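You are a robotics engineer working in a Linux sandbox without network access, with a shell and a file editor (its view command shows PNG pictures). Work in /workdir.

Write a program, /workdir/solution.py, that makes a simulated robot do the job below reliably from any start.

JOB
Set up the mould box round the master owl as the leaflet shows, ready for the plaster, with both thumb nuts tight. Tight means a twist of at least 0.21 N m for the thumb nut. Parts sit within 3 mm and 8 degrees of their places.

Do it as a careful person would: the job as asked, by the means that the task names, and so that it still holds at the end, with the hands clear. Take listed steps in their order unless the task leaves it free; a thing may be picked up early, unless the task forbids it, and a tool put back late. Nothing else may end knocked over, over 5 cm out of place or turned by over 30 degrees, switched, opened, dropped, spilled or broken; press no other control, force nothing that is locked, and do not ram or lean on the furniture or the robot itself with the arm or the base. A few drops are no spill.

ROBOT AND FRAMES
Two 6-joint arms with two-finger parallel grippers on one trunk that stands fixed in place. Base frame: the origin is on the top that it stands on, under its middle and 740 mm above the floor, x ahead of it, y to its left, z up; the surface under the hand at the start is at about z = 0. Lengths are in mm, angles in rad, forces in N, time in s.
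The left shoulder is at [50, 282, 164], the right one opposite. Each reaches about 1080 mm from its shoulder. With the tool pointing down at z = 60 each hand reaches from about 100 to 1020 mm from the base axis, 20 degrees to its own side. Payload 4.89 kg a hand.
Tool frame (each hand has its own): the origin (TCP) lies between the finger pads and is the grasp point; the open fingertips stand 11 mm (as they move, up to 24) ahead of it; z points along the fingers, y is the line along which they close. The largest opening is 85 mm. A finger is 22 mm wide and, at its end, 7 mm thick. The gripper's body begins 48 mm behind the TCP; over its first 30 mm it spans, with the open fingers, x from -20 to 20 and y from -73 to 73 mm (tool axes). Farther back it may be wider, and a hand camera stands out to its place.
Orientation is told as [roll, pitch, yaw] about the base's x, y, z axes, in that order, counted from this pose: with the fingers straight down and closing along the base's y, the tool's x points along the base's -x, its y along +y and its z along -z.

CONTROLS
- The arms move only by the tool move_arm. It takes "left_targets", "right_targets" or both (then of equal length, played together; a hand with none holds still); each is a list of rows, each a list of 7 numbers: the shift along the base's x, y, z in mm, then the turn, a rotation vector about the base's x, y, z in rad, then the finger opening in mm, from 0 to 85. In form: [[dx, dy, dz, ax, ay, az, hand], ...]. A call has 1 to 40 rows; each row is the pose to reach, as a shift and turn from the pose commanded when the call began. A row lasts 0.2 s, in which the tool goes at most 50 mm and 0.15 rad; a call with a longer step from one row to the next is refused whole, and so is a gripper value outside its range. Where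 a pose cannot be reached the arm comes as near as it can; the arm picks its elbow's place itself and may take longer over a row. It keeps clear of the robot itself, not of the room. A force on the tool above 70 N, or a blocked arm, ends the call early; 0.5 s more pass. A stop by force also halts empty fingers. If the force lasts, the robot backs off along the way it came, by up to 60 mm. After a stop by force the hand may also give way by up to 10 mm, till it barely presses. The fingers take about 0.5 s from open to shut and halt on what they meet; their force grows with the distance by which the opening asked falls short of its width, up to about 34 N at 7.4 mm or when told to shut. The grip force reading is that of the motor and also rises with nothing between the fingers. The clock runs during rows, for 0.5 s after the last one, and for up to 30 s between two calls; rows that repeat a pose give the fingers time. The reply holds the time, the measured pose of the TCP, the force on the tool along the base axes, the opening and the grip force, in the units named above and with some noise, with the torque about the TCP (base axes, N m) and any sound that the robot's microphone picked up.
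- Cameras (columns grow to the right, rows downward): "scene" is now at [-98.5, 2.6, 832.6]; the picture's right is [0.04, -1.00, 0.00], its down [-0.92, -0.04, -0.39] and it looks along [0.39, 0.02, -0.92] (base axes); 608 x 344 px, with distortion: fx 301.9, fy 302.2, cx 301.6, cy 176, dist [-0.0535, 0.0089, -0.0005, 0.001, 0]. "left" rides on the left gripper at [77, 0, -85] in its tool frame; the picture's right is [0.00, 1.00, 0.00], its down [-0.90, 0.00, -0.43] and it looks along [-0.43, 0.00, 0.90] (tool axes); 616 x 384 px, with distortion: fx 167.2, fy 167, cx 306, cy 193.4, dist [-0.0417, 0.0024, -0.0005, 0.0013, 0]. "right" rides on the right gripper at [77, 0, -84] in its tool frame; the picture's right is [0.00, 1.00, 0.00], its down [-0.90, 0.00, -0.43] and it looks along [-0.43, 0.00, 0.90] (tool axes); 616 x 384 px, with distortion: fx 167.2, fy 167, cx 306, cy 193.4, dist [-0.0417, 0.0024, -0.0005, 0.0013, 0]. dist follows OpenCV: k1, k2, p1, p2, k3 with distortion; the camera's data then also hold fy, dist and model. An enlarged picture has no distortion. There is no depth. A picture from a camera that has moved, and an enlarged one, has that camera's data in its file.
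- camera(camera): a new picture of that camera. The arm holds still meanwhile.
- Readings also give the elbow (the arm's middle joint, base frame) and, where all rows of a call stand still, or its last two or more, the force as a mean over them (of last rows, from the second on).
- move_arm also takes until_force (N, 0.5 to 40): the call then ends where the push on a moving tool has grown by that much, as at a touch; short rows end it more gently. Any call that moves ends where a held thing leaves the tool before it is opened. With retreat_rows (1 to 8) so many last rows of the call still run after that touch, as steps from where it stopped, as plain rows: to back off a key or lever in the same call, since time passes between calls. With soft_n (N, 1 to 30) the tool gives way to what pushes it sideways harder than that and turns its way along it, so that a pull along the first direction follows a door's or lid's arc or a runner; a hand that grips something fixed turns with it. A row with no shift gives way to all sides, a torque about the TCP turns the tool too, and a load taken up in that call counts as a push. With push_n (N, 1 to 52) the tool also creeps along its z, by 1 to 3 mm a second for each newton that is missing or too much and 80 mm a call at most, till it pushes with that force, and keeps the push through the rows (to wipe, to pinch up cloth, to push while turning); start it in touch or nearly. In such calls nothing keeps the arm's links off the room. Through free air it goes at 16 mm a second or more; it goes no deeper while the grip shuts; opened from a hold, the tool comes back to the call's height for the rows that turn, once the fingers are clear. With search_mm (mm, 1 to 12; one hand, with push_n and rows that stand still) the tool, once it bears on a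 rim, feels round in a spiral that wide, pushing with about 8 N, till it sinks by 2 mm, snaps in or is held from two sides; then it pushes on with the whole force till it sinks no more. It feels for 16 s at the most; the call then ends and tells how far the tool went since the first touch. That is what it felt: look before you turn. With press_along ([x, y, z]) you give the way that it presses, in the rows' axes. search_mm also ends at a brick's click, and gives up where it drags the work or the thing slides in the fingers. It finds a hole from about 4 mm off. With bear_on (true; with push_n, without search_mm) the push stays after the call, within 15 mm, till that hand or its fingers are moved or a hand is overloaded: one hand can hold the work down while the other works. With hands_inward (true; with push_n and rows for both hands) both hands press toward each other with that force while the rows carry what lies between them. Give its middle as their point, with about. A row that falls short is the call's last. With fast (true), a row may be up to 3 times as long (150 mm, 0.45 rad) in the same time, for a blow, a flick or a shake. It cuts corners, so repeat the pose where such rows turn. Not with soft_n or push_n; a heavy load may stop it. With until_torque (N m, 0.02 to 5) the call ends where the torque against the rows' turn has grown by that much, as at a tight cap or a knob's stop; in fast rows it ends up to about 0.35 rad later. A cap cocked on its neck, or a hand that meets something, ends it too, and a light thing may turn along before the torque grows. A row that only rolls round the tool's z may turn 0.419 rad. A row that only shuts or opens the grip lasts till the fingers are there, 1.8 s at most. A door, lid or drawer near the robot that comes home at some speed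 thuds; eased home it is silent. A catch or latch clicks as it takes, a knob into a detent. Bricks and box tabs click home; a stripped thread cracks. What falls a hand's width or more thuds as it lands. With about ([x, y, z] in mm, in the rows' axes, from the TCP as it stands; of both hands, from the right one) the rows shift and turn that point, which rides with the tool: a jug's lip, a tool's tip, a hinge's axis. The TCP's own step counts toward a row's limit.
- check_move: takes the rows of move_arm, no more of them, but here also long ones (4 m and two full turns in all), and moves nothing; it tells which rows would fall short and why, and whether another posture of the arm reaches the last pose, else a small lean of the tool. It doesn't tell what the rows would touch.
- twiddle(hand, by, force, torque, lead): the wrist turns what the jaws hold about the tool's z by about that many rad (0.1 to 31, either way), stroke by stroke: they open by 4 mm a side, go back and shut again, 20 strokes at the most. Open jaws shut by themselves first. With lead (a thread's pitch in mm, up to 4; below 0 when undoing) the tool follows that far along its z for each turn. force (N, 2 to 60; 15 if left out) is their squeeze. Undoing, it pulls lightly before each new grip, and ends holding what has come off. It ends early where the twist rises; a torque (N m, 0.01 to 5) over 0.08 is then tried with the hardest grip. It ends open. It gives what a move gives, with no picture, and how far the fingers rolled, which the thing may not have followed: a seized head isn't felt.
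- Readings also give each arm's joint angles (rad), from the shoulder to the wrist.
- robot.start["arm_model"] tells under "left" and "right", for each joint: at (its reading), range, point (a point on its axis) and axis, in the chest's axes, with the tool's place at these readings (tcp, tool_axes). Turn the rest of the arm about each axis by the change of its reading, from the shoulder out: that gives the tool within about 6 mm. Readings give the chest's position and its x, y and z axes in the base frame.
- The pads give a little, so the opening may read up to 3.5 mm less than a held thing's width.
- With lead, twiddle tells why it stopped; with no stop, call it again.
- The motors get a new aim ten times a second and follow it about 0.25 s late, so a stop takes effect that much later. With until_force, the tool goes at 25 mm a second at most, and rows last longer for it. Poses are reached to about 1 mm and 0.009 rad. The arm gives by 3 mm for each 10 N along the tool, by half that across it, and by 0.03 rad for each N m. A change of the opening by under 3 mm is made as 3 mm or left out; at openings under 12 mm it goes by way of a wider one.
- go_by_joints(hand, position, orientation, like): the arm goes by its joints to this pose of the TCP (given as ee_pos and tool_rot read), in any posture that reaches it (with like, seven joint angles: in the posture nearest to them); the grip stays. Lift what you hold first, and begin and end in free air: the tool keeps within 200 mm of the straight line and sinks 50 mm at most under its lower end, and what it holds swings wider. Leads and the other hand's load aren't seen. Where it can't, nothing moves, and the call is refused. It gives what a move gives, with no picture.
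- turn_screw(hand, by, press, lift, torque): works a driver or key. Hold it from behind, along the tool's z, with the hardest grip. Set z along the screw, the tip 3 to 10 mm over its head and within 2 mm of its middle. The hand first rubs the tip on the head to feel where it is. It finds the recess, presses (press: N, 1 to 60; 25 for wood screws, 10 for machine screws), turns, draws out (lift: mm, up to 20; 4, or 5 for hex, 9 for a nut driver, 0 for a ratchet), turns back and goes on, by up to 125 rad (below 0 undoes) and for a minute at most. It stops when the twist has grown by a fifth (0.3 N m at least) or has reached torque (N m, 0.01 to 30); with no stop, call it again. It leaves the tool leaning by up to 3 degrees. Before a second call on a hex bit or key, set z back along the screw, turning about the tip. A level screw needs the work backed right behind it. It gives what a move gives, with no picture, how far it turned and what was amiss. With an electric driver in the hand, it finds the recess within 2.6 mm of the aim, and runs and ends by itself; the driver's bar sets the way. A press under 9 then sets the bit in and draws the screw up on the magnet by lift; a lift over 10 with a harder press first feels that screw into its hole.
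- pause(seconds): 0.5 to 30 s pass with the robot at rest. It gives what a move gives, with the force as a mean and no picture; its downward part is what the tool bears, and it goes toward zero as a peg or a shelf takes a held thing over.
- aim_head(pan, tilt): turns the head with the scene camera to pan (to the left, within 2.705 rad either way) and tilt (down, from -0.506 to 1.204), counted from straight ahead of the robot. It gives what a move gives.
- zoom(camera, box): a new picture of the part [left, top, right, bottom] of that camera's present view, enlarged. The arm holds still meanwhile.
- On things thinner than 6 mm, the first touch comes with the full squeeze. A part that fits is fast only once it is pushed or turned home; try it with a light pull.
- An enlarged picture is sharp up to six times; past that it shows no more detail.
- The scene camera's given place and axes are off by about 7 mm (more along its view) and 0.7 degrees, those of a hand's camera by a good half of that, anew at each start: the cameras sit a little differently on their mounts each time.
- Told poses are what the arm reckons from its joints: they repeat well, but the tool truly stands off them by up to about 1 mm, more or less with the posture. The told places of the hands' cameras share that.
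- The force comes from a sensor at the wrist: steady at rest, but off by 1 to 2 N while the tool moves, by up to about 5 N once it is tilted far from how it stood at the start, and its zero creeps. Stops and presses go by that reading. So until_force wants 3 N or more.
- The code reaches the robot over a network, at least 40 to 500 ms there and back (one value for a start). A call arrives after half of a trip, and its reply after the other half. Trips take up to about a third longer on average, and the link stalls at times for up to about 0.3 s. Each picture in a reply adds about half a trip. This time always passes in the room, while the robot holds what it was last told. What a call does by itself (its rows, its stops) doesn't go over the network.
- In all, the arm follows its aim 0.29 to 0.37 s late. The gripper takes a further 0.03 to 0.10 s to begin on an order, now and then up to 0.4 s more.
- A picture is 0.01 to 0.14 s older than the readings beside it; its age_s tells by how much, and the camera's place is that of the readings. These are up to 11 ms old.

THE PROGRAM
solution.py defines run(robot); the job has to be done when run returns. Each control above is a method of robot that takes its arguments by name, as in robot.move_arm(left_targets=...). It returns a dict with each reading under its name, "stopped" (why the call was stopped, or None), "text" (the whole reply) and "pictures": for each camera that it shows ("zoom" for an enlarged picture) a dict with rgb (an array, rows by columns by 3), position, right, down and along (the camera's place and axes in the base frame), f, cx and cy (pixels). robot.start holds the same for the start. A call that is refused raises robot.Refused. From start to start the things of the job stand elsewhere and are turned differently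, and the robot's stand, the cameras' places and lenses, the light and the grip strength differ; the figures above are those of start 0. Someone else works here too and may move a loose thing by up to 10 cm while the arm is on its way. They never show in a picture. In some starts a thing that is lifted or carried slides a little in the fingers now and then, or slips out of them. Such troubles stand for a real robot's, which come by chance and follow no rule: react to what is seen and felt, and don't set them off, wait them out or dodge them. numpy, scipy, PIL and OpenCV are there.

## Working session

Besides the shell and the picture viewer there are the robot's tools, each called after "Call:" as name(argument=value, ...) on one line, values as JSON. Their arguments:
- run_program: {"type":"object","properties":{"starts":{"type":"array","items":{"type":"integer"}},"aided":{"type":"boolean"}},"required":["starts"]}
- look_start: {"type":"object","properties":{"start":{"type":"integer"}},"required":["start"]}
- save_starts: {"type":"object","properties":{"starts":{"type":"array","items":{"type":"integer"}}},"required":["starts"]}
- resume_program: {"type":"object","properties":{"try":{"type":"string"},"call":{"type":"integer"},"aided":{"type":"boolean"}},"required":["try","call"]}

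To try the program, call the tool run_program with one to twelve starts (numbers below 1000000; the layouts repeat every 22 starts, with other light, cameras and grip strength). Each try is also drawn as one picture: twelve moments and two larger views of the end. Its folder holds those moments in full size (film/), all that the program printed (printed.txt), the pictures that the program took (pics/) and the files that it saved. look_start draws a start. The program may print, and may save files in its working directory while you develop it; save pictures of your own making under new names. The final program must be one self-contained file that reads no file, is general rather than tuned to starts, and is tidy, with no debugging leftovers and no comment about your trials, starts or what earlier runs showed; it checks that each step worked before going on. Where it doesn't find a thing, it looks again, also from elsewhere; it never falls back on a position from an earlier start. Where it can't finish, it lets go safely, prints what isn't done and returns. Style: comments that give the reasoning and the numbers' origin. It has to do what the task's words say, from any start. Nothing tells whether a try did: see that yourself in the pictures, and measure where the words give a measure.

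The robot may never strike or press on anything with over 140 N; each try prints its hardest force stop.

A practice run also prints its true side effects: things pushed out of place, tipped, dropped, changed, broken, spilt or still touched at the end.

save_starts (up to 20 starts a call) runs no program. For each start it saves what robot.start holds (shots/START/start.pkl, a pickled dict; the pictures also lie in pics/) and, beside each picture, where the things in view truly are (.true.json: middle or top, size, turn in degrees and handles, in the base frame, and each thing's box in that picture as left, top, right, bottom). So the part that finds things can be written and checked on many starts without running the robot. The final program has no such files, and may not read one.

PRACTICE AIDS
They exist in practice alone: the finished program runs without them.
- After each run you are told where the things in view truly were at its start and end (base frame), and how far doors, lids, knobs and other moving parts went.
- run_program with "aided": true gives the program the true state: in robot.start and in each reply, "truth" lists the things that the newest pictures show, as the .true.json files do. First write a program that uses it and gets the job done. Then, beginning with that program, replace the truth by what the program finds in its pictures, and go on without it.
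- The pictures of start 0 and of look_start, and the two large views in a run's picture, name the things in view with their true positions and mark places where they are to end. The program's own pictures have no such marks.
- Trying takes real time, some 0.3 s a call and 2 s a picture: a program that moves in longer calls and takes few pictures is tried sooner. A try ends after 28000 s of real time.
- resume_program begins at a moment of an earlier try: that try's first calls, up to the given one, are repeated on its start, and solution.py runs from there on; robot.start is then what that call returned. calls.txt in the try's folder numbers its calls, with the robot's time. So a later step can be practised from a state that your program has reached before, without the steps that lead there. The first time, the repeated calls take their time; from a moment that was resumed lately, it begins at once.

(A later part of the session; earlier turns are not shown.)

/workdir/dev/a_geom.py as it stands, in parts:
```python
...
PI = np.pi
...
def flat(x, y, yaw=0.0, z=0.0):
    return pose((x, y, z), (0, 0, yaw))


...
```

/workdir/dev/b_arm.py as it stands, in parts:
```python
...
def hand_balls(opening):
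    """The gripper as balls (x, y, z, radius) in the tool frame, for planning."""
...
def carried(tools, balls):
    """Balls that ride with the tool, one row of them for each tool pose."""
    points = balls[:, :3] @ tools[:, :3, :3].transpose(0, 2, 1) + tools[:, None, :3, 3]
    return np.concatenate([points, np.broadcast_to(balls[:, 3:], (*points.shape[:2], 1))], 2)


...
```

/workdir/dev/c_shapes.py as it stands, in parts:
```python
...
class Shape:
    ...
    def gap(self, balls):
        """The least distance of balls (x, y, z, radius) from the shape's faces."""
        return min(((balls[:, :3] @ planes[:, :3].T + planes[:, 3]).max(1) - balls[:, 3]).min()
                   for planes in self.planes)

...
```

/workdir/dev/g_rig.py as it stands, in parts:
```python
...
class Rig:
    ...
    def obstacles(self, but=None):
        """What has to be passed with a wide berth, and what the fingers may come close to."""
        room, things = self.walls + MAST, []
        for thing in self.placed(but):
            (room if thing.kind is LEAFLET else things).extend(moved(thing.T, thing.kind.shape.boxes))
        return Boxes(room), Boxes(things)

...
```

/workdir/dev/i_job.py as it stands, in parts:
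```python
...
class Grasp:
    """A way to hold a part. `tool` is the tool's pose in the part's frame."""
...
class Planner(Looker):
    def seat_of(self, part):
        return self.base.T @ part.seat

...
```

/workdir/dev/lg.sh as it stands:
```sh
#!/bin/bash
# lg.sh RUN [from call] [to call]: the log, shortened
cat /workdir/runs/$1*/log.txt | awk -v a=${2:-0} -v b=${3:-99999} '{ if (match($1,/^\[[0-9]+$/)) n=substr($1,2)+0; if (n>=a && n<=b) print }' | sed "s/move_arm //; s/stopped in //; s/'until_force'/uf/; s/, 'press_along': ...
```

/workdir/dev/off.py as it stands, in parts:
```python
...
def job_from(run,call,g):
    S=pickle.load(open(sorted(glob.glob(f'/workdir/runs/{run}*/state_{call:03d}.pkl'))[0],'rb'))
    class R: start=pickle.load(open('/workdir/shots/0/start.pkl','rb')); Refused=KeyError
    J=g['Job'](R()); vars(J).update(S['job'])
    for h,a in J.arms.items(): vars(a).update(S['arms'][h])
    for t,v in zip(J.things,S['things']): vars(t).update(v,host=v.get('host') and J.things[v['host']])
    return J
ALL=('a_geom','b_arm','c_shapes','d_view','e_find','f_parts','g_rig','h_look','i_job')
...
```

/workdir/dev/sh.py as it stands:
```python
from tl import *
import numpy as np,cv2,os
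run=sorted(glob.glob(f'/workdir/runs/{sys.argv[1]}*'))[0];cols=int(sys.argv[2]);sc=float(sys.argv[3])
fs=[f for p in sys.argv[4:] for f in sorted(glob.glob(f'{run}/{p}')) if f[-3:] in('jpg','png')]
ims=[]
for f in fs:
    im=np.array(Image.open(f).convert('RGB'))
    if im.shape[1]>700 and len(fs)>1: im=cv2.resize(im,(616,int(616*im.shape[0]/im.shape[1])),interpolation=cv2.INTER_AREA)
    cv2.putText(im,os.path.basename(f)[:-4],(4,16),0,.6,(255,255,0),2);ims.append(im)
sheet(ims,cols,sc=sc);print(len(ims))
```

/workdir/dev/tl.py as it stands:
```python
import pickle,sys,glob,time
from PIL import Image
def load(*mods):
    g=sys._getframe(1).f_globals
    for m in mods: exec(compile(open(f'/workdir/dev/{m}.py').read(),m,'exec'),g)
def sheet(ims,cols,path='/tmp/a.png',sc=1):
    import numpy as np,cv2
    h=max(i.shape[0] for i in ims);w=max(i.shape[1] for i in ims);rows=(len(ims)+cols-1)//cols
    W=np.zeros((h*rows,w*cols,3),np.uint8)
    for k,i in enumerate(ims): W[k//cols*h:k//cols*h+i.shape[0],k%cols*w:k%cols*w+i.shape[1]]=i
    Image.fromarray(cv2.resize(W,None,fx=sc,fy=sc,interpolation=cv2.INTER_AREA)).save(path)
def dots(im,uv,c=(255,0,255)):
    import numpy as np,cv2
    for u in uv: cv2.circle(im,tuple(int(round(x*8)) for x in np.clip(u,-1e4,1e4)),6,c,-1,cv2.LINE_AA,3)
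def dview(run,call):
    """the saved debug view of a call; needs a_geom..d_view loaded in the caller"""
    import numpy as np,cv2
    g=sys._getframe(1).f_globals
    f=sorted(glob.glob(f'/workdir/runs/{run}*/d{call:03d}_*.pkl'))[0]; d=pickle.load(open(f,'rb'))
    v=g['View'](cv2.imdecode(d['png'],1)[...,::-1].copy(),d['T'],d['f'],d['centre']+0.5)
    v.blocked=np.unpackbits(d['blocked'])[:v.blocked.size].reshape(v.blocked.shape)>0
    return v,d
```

```bash
cd /workdir/dev; ./lg.sh 021_start27 185 213 | head -24; echo; ./lg.sh 021_start30 238 265 | head -20; echo; grep -n -B7 -A3 "closed to 0" ../runs/021_start27/log.txt | cut -c1-180
```

```text
[187 211s] base (-0.62 -0.33 0.11 | 0 0 -0) z -0.01 e 0.92
[188 211s] held (0.12 0.82 -0.03 | -2 6 0) e 0.98 w 14.8 off seat (-0.52 -0.34 34.61 | -5 3 0)
[190 212s] base (0.06 -0.10 0.20 | -0 0 -0) z 0.19 e 0.92
[191 212s] held (0.33 -0.31 -0.06 | -0 5 -0) e 0.97 w 14.8 off seat (-0.36 -0.33 16.98 | -6 6 0)
[192 214s] lined up (0.59 0.33 13.77 | -3 -1 -0)
[193 216s] {uf: 5} z 64.10 F [0.5, 0.3, 0.2] M [-0.04, 0.06, 0.01] w 14.8 | row 8: TOUCH
[193 216s] PECKS 1
[193 216s] let go at (0.04 -0.31 0.07 | -1 -2 -0)
[196 218s] base (0.04 0.14 -0.07 | -0 0 0) z 0.13 e 0.89
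[197 218s] CHECK 4 stud True (-0.35 -0.63 1.19 | 2 0 -0) e 0.99
[197 218s] plan 0.2s 5 stud [ 347. -304. -0.] ('left', 'lean', 0.0, 'open', 30.8, 'park', [-0.45, 1.6], 'ASIDE')
[200 223s] sight stud (0.24 -0.01 0.00 | -0 0 -40) q 0.94
[200 223s] plan 0.2s 5 stud [ 347. -304. -0.] ('left', 'lean', 0.0, 'open', 30.8, 'park', [-0.45, 1.6], 'ASIDE')
[203 228s] {uf: 5} z 28.20 F [0.2, -0.1, -0.2] M [0.0, 0.02, 0.0] w 31.2 | 
[204 229s] grip 14.8 27.9 [0.2, 0.3, -0.2]
[205 231s] TROUBLE there is no free place for the stud
[205 231s] free place 3.5s None
[206 237s] {uf: 15} z 147.50 F [0.5, 0.2, -1.0] M [-0.04, 0.05, -0.02] w 14.8 | 
[206 237s] TROUBLE there is no free place for the stud
[206 237s] free place 3.4s None
[206 237s] TROUBLE there is no free place for the stud
[206 237s] free place 3.4s None
[206 237s] TROUBLE there is no free place for the stud
[206 237s] free place 3.4s None

[238 363s] lined up (-0.38 -0.17 13.24 | 2 -1 0)
[239 366s] {uf: 5} z 64.80 F [0.6, -0.3, 0.9] M [0.05, 0.07, 0.01] w 14.4 | row 8: TOUCH
[239 366s] PECKS 1
[239 366s] let go at (0.52 -0.69 0.44 | -7 -1 -0)
[242 369s] base (0.15 -0.09 0.12 | -1 0 0) z 0.25 e 0.92
[243 369s] CHECK 6 stud True (0.22 -0.49 1.06 | 0 -3 0) e 1.00
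[243 369s] plan 0.3s 7 stud [ 213. -389. -0.] ('left', 'lean', 0.26, 'open', 30.8, 'park', [-0.2, 1.6], 'ASIDE')
[250 385s] sight stud (0.57 0.03 -0.00 | 0 -0 0) q 0.95
[250 385s] plan 0.2s 7 stud [ 214. -389. -0.] ('left', 'lean', 0.26, 'open', 30.8, 'park', [-0.2, 1.6], 'ASIDE')
[253 391s] {uf: 5} z 29.70 F [0.2, 0.2, 0.5] M [-0.04, 0.03, -0.01] w 32.0 | 
[254 393s] grip 14.8 30.6 [-0.1, 0.5, 0.6]
[255 395s] TROUBLE there is no free place for the stud
[255 395s] free place 4.2s None
[256 402s] {uf: 15} z 147.20 F [0.8, 0.6, -0.6] M [-0.13, 0.14, -0.01] w 14.8 | 
[256 402s] TROUBLE there is no free place for the stud
[256 402s] free place 4.1s None
[256 402s] TROUBLE there is no free place for the stud
[256 402s] free place 4.2s None
[256 402s] TROUBLE there is no free place for the stud
[256 402s] free place 4.3s None

34-[107 115s]   let go at (0.71 0.43 0.27 | 3 1 -4)
35-[110 118s]   base (-0.06 0.30 -0.09 | -0 0 -0) z -0.12 e 0.91
36-[111 118s] CHECK 1 clay half True (0.57 0.26 0.13 | -1 -3 1) e 0.96
37-[111 118s] plan 0.1s 2 owl [ 264. -225.   -0.] ('right', 'lean', 0.0, 'open', 55.2, 'park', [-0.2, 1.6], 'seat')
38-[114 122s]   sight owl (1.31 -2.17 -0.00 | -0 0 -11) q 0.83
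39-[114 122s] plan 0.1s 2 owl [ 266. -227.   -0.] ('right', 'lean', 0.0, 'open', 55.2, 'park', [-0.2, 1.6], 'seat')
40-[117 127s]      move_arm {'until_force': 5} z 33.00 F [0.4, 0.0, 0.3] M [0.01, 0.07, 0.04] w 55.5 | 
41:[119 129s] TROUBLE the fingers closed to 0.0 mm on the owl
42-[120 132s]      move_arm {'until_force': 15} z 83.20 F [0.2, 0.1, -0.2] M [0.0, 0.02, 0.02] w 55.5 | 
43-[120 132s] plan 0.1s 2 owl [ 266. -227.   -0.] ('right', 'lean', 0.0, 'open', 55.2, 'park', [-0.2, 1.6], 'seat')
44-[123 133s]   sight owl LOST q 0.00
```

```bash
cd /workdir/dev; grep -n -m1 -B8 -A30 "no free way" ../runs/021_start23/log.txt | cut -c1-180; grep -n -B5 -A2 "TROUBLE" ../runs/021_start24/log.txt | cut -c1-260; ./lg.sh 021_start25 560 640 | cut -c1-150 | tail -32
```

```text
239-[412 515s]   PECKS 2
240-[413 578s]      twiddle {'hand': 'right', 'by': 31, 'lead': 1.25, 'torque': 0.3} z 129.80 F [-0.4, 0.3, 0.6] M [-0.04, -0.05, 0.0] w 44.3 | fingers rolled: 19.199 / strokes: 7
241-[414 639s]      twiddle {'hand': 'right', 'by': 31, 'lead': 1.25, 'torque': 0.3} z 126.80 F [-0.7, 0.6, 0.5] M [-0.09, -0.1, 0.0] w 44.3 | fingers rolled: 15.708 / strokes: 6
242-[415 664s]      twiddle {'hand': 'right', 'by': 31, 'lead': 1.25, 'torque': 0.3} z 126.10 F [-0.2, 0.4, 0.5] M [-0.05, -0.02, 0.01] w 44.3 | fingers rolled: 2.286 / strokes: 3 
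243-[416 676s]      twiddle {'hand': 'right', 'by': 31, 'lead': 1.25, 'torque': 0.3} z 126.20 F [-0.9, 0.1, 0.0] M [-0.01, -0.12, 0.0] w 44.3 | fingers rolled: 0.0 / strokes: 2 / s
244-[418 677s]   base (0.35 -0.82 0.19 | -2 1 -10) z 0.11 e 0.91
245-[419 677s] CHECK 14 thumb nut True (0.15 -0.16 -0.23 | -5 -4 -0) e 0.87
246-[419 677s] plan 0.6s 15 thumb nut [ 34. 172.   0.] ('right', 'lean', 0.0, 'open', 45.1, 'park', [0.8, 1.6], 'seat')
247:[423 686s] TROUBLE no free way was found
248-[423 686s] route None 6.9s
249-[423 686s] plan 0.2s 15 thumb nut [ 34. 172.   0.] ('right', 'lean', 0.0, 'open', 45.1, 'park', [0.8, 1.6], 'seat')
250-[423 686s] TROUBLE no free way was found
251-[423 686s] route None 7.3s
252-[423 686s] plan 0.2s 15 thumb nut [ 34. 172.   0.] ('right', 'lean', 0.0, 'open', 45.1, 'park', [0.8, 1.6], 'seat')
253-[423 686s] TROUBLE no free way was found
254-[423 686s] route None 7.4s
255-[423 686s] plan 0.2s 15 thumb nut [ 34. 172.   0.] ('right', 'lean', 0.0, 'open', 45.1, 'park', [0.8, 1.6], 'seat')
256-[423 686s] TROUBLE no free way was found
257-[423 686s] route None 7.4s
258-[423 686s] plan 0.3s 15 thumb nut [ 34. 172.   0.] ('right', 'lean', 0.0, 'open', 45.1, 'park', [0.8, 1.6], 'seat')
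259-[423 686s] TROUBLE no free way was found
260-[423 686s] route None 7.0s
261-[423 686s] plan 0.3s 15 thumb nut [ 34. 172.   0.] ('right', 'lean', 0.0, 'open', 45.1, 'park', [0.8, 1.6], 'seat')
262-[423 686s] TROUBLE no free way was found
263-[423 686s] route None 7.5s
264-[423 686s] plan 0.3s 15 thumb nut [ 34. 172.   0.] ('right', 'lean', 0.0, 'open', 45.1, 'park', [0.8, 1.6], 'seat')
265-[423 686s] TROUBLE no free way was found
266-[423 686s] route None 7.1s
267-[423 686s] plan 0.4s 15 thumb nut [ 34. 172.   0.] ('right', 'lean', 0.0, 'open', 45.1, 'park', [-1.2, 0.5], 'seat')
268-[432 729s]   sight thumb nut (-1.15 -1.45 -0.00 | -0 0 -59) q 0.86
269-[432 729s] plan 0.2s 15 thumb nut [ 33. 171.  -0.] ('right', 'lean', 0.0, 'open', 45.1, 'park', [-1.2, 0.5], 'seat')
270-[435 734s]      move_arm {'until_force': 5} z 30.30 F [-0.5, 0.8, 1.5] M [-0.12, -0.06, 0.01] w 44.3 | 
271-[436 736s]   grip 29.6 24.9 [-0.5, 0.6, 0.3]
272-[437 738s] route 3 0.3s
273-[440 742s]   base (0.25 -0.27 -0.09 | 1 -0 2) z 0.02 e 0.94
274-[441 742s]   held (-0.59 0.39 -0.10 | 0 9 13) e 0.84 w 29.6 off seat (0.23 0.99 51.20 | -2 10 0)
275-[443 744s]   base (0.16 0.24 -0.04 | 0 -1 -0) z -0.02 e 0.99
276-[444 744s]   held (0.11 0.31 0.21 | 0 1 -1) e 0.86 w 29.6 off seat (-0.24 -0.03 25.65 | -3 1 0)
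277-[445 745s]   lined up (-0.23 -0.02 21.25 | -3 1 0)
21-[90 94s] CHECK 0 clay half True (-0.17 -0.20 0.29 | -7 1 -5) e 0.97
22-[90 94s] plan 0.8s 1 clay half [ 247. -392.   -0.] ('right', 'lean', 0.26, 'open', 39, 'park', [-0.05, 1.6], 'seat')
23-[93 101s]   sight clay half (0.49 1.04 -0.00 | 0 -0 -1) q 1.00
24-[93 101s] plan 0.8s 1 clay half [ 246. -393.   -0.] ('right', 'lean', 0.26, 'open', 39, 'park', [-0.05, 1.6], 'seat')
25-[96 106s]      move_arm {'until_force': 5} z 38.40 F [0.7, -0.2, 3.3] M [0.22, 0.0, -0.05] w 39.9 | stopped in row 2 (right hand): TOUCH
26:[96 106s] TROUBLE the hand did not get down to the clay half
27-[97 109s]      move_arm {'until_force': 15} z 86.50 F [-0.1, -2.0, -1.0] M [0.24, 0.01, -0.09] w 39.5 | 
28-[97 109s] plan 1.4s 1 clay half [ 246. -393.   -0.] ('left', 'lean', 0.0, 'open', 41, 'park', [-0.2, 1.6], 'seat')
--
228-[398 488s]   base (-0.03 0.11 -0.16 | -0 -1 -0) z 0.25 e 0.87
229-[399 488s] CHECK 13 claw True (0.14 0.61 -0.21 | -11 -4 -2) e 1.00
230-[399 488s] plan 0.3s 14 thumb nut [214. 324.   0.] ('right', 'lean', 0.0, 'open', 45.1, 'park', [0.1, 1.6], 'seat')
231-[402 490s] CHECK_MOVE 11 right hand would fall short: row 11 (row 11: the arm would meet the other arm; short by 34.0 mm and 0.0 rad; another posture of the arm reaches the last pose)
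232-[403 490s] CHECK_MOVE 11 right hand would fall short: row 11 (row 11: the arm would meet the other arm; short by 34.0 mm and 0.0 rad; another posture of the arm reaches the last pose)
233:[403 490s] TROUBLE the right arm would come too near the robot itself
234-[403 490s] plan 0.2s 14 thumb nut [214. 324.   0.] ('right', 'lean', 0.0, 'open', 45.1, 'park', [0.1, 1.6], 'seat')
235-[406 494s]   sight thumb nut (0.93 -0.93 -0.00 | -0 -0 -23) q 0.81
[595 797s] {uf: 5} z 85.00 F [-0.8, 0.7, 2.8] M [0.22, 0.08, 0.09] w 8.0 | row 13: TOUCH
[595 797s] PECKS 1
[595 797s] let go at (-0.88 -0.28 1.03 | -2 7 3)
[598 800s] base (0.20 0.01 0.22 | -1 0 0) z 0.01 e 0.85
[599 800s] CHECK 8 long board True (-0.31 0.02 0.70 | 2 4 3) e 0.94
[599 800s] plan 0.4s 9 long board [323. 329. 6.] ('left', 'lean', 0.0, 'open', 24, 'park', [-0.45, 1.6], 'seat')
[602 806s] sight long board (-0.39 0.34 0.05 | -0 -0 -1) q 1.00
[602 806s] plan 0.4s 9 long board [323. 330. 6.] ('left', 'lean', 0.0, 'open', 24, 'park', [-0.45, 1.6], 'seat')
[605 812s] {uf: 5} z 79.40 F [-0.7, 0.5, 0.3] M [-0.06, -0.11, 0.02] w 23.9 | 
[606 814s] grip 8.0 30.9 [-0.5, 0.1, 0.3]
[610 821s] base (0.03 -0.03 -0.17 | -0 -0 -1) z -0.16 e 0.90
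[611 821s] held (0.42 1.35 0.40 | -1 1 1) e 0.98 w 8.0 off seat (-0.41 1.71 48.89 | 2 1 -2)
[613 823s] base (-0.10 -0.14 0.10 | -0 0 1) z -0.06 e 0.91
[614 823s] held (-0.01 -0.15 0.18 | -0 -2 -0) e 0.98 w 8.0 off seat (-0.16 0.20 30.89 | 3 -1 -2)
[615 826s] lined up (-0.05 0.30 26.19 | 3 -1 -2)
[616 830s] {uf: 5} z 87.60 F [0.2, 0.1, 0.0] M [0.03, -0.07, -0.02] w 8.0 | row 13: TOUCH
[616 830s] PECKS 1
[616 830s] let go at (0.72 -0.28 -0.42 | -2 -1 3)
[619 833s] base (-0.15 0.04 0.08 | 1 0 -0) z 0.02 e 0.90
[620 833s] CHECK 9 long board True (0.64 -0.12 0.14 | 1 0 2) e 1.00
[620 833s] plan 0.2s 10 short board [279. 313. 6.] ('left', 'lean', 0.0, 'open', 24, 'park', [-0.45, 1.6], 'seat')
[623 839s] sight short board (-0.25 0.45 -0.09 | -1 0 -1) q 1.00
[623 839s] plan 0.2s 10 short board [280. 314. 6.] ('left', 'lean', 0.0, 'open', 24, 'park', [-0.45, 1.6], 'seat')
[626 846s] {uf: 5} z 70.80 F [-0.3, 0.4, -0.1] M [-0.07, -0.04, 0.03] w 23.9 | 
[627 847s] grip 8.0 30.1 [-0.3, 0.1, 0.3]
[631 855s] base (0.32 0.01 0.14 | 1 -0 0) z 0.16 e 0.89
[632 855s] held (0.49 1.03 0.86 | -0 1 0) e 0.96 w 8.0 off seat (-0.90 0.01 85.44 | -0 -1 2)
[634 858s] base (-0.27 0.09 -0.00 | -1 0 -0) z 0.15 e 0.90
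[635 858s] held (-0.38 -0.58 0.44 | 0 3 0) e 0.96 w 8.0 off seat (0.38 0.61 69.31 | -0 3 2)
[636 860s] lined up (0.36 -0.25 64.76 | -0 1 -7)
[637 864s] {uf: 5} z 124.50 F [-0.4, 0.0, 0.0] M [-0.06, -0.13, 0.02] w 8.0 | row 14: TOUCH
[639 868s] {uf: 5} z 117.20 F [-0.6, -0.6, 1.6] M [0.04, -0.08, 0.02] w 8.0 | row 7: TOUCH
```

```bash
cd /workdir/dev; python sh.py 021_start7 2 1.0 'd143*.jpg' 'd168*.jpg' 'd174*.jpg' 'd183*.jpg'; cat > /tmp/q.py <<'EOF'
from off import *
load(*ALL)
g=globals()
for run,call,i in (('021_start27',197,5),('021_start30',243,7),('021_start26',0,5)):
    if not call: call=[int(f[-7:-4]) for f in sorted(glob.glob(f'../runs/{run}/state_*'))][5]
    J=job_from(run,call,g); part=J.parts[i]; G=Grasp(*part.kind.grips[0],0,0)
    room,things=J.obstacles(part)
    T=np.array([J.seat_of(part)@flat(0,0,a)@G.tool for a in np.arange(24)*PI/24])
    for o in (14.8+7,14.8+4): print(run,things.gap(carried(T,hand_balls(o))).round(1))
EOF
PYTHONPATH=.:$PYTHONPATH python /tmp/q.py
```

```text
4
021_start27 [-2.6 -2.6 -2.6 -2.5 -2.2 -1.8 -1.4 -0.5 -0.9 -1.1  0.8  0.8  0.8  0.8 -0.2 -2.5 -4.1 -4.1 -2.5 -1.8 -2.2 -2.5 -2.6 -2.6]
021_start27 [-2.7 -2.6 -2.5 -2.2 -1.7 -0.9 -1.1 -0.9 -1.1 -0.9  0.7  0.7  0.7  0.7  0.3 -1.5 -2.7 -2.7 -1.4 -0.9 -1.7 -2.2 -2.5 -2.6]
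021_start30 [-2.7 -2.7 -2.7 -2.6 -2.2 -1.5 -2.9 -4.5 -5.4 -3.9 -1.6  0.5  0.7  1.6  1.6 -1.1 -0.9 -0.5 -1.4 -1.5 -2.2 -2.6 -2.7 -2.7]
021_start30 [-2.7 -2.7 -2.5 -2.2 -1.6 -0.8 -1.8 -3.3 -3.9 -3.  -1.1  1.   1.5  1.5  1.5 -0.9 -1.1 -0.9 -1.1 -0.8 -1.6 -2.2 -2.5 -2.6]
021_start26 [-2.5 -2.5 -2.8 -3.1 -3.1 -2.8 -2.2 -1.4 -0.9 -1.1  1.2  1.2  1.2  1.2 -0.3 -2.4 -3.5 -3.  -2.2 -2.8 -3.1 -3.1 -2.8 -2.5]
021_start26 [-2.7 -2.7 -2.6 -2.5 -2.1 -1.6 -1.2 -0.9 -1.1 -0.9  1.1  1.1  1.1  1.1  0.4 -1.2 -2.  -1.7 -1.2 -1.6 -2.2 -2.5 -2.6 -2.7]
```

View /tmp/a.png

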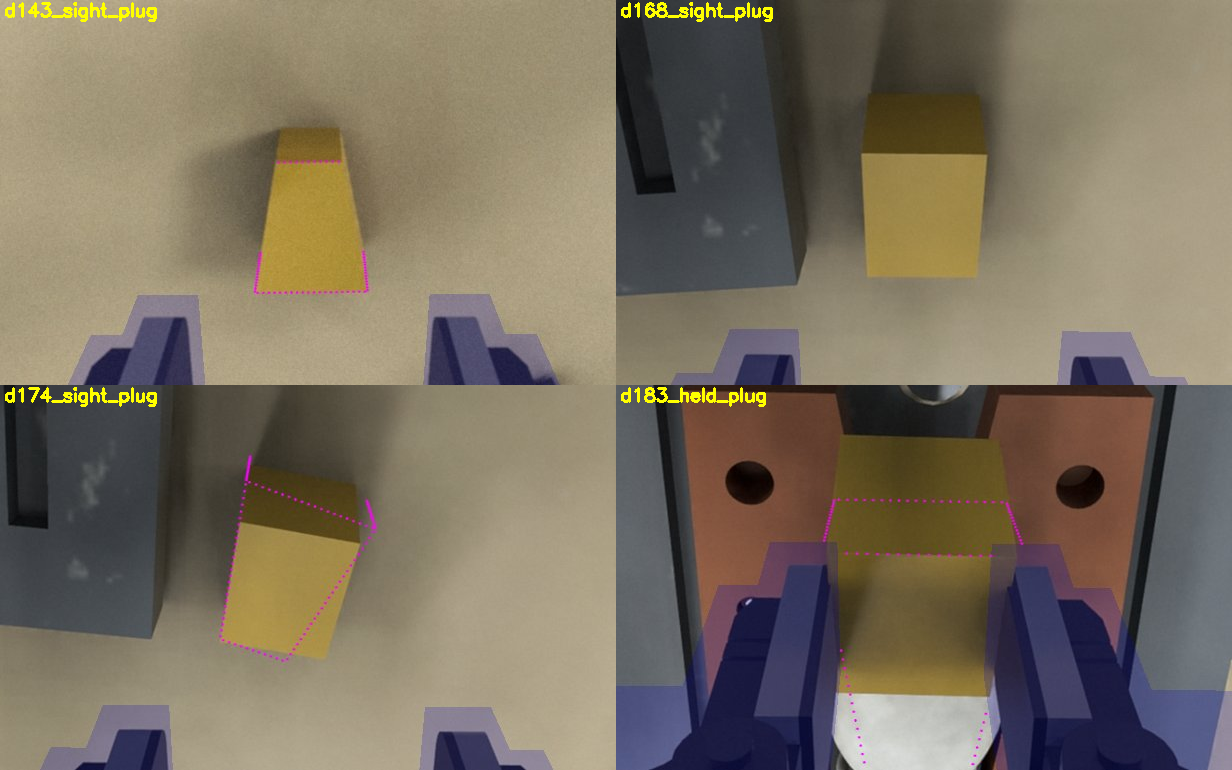

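```bash
cd /workdir/dev; ./lg.sh 021_start25 560 592 | cut -c1-170 | head -20; ls ../runs/021_start25 | grep "^d2[5-8].*jpg"; python sh.py 021_start25 2 1.0 'd261*.jpg' 'd269*.jpg' 'd283*.jpg' 'd286*.jpg'
```

```text
[560 747s] survey 0.0s found [] missing ['long board']
[571 752s] survey 0.7s found [('long board', 370, 348)] missing []
[571 752s] plan 0.3s 8 long board [370. 348. 0.] ('left', 'lean', 0.0, 'open', 24, 'park', [-0.45, 1.6], 'seat')
[574 762s] sight long board LOST q 0.00
[574 762s] TROUBLE the long board does not stay put
[575 766s] {uf: 15} z 192.60 F [-0.4, 0.3, -0.6] M [-0.06, -0.06, 0.01] w 23.9 | 
[575 766s] look_at [369.59 347.79 0. ]
[578 770s] survey 0.2s found [('long board', 365, 346)] missing []
[578 770s] plan 0.4s 8 long board [365. 346. 0.] ('left', 'lean', 0.0, 'open', 24, 'park', [-0.45, 1.6], 'seat')
[581 774s] sight long board (-0.97 -0.74 0.00 | 0 -0 -1) q 0.92
[581 774s] plan 0.4s 8 long board [366. 345. 0.] ('left', 'lean', 0.0, 'open', 24, 'park', [-0.45, 1.6], 'seat')
[584 781s] {uf: 5} z 73.10 F [0.1, 0.3, 0.2] M [-0.04, 0.02, 0.03] w 23.9 | 
[585 782s] grip 8.0 30.0 [-0.2, -0.1, 0.2]
[589 788s] base (-0.24 0.14 -0.41 | 0 -0 1) z -0.17 e 0.93
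[590 788s] held (0.23 1.36 -1.81 | 2 19 -0) e 0.87 w 8.0 off seat (0.36 -1.41 51.59 | 4 -20 3)
[592 790s] base (-0.01 -0.08 -0.04 | 1 0 -1) z -0.21 e 0.87
d251_base.jpg
d252_held_stud.jpg
d257_base.jpg
d258_check_stud.jpg
d261_sight_long_board.jpg
d269_survey.jpg
d280_survey.jpg
d283_sight_long_board.jpg
d286_survey.jpg
4
```

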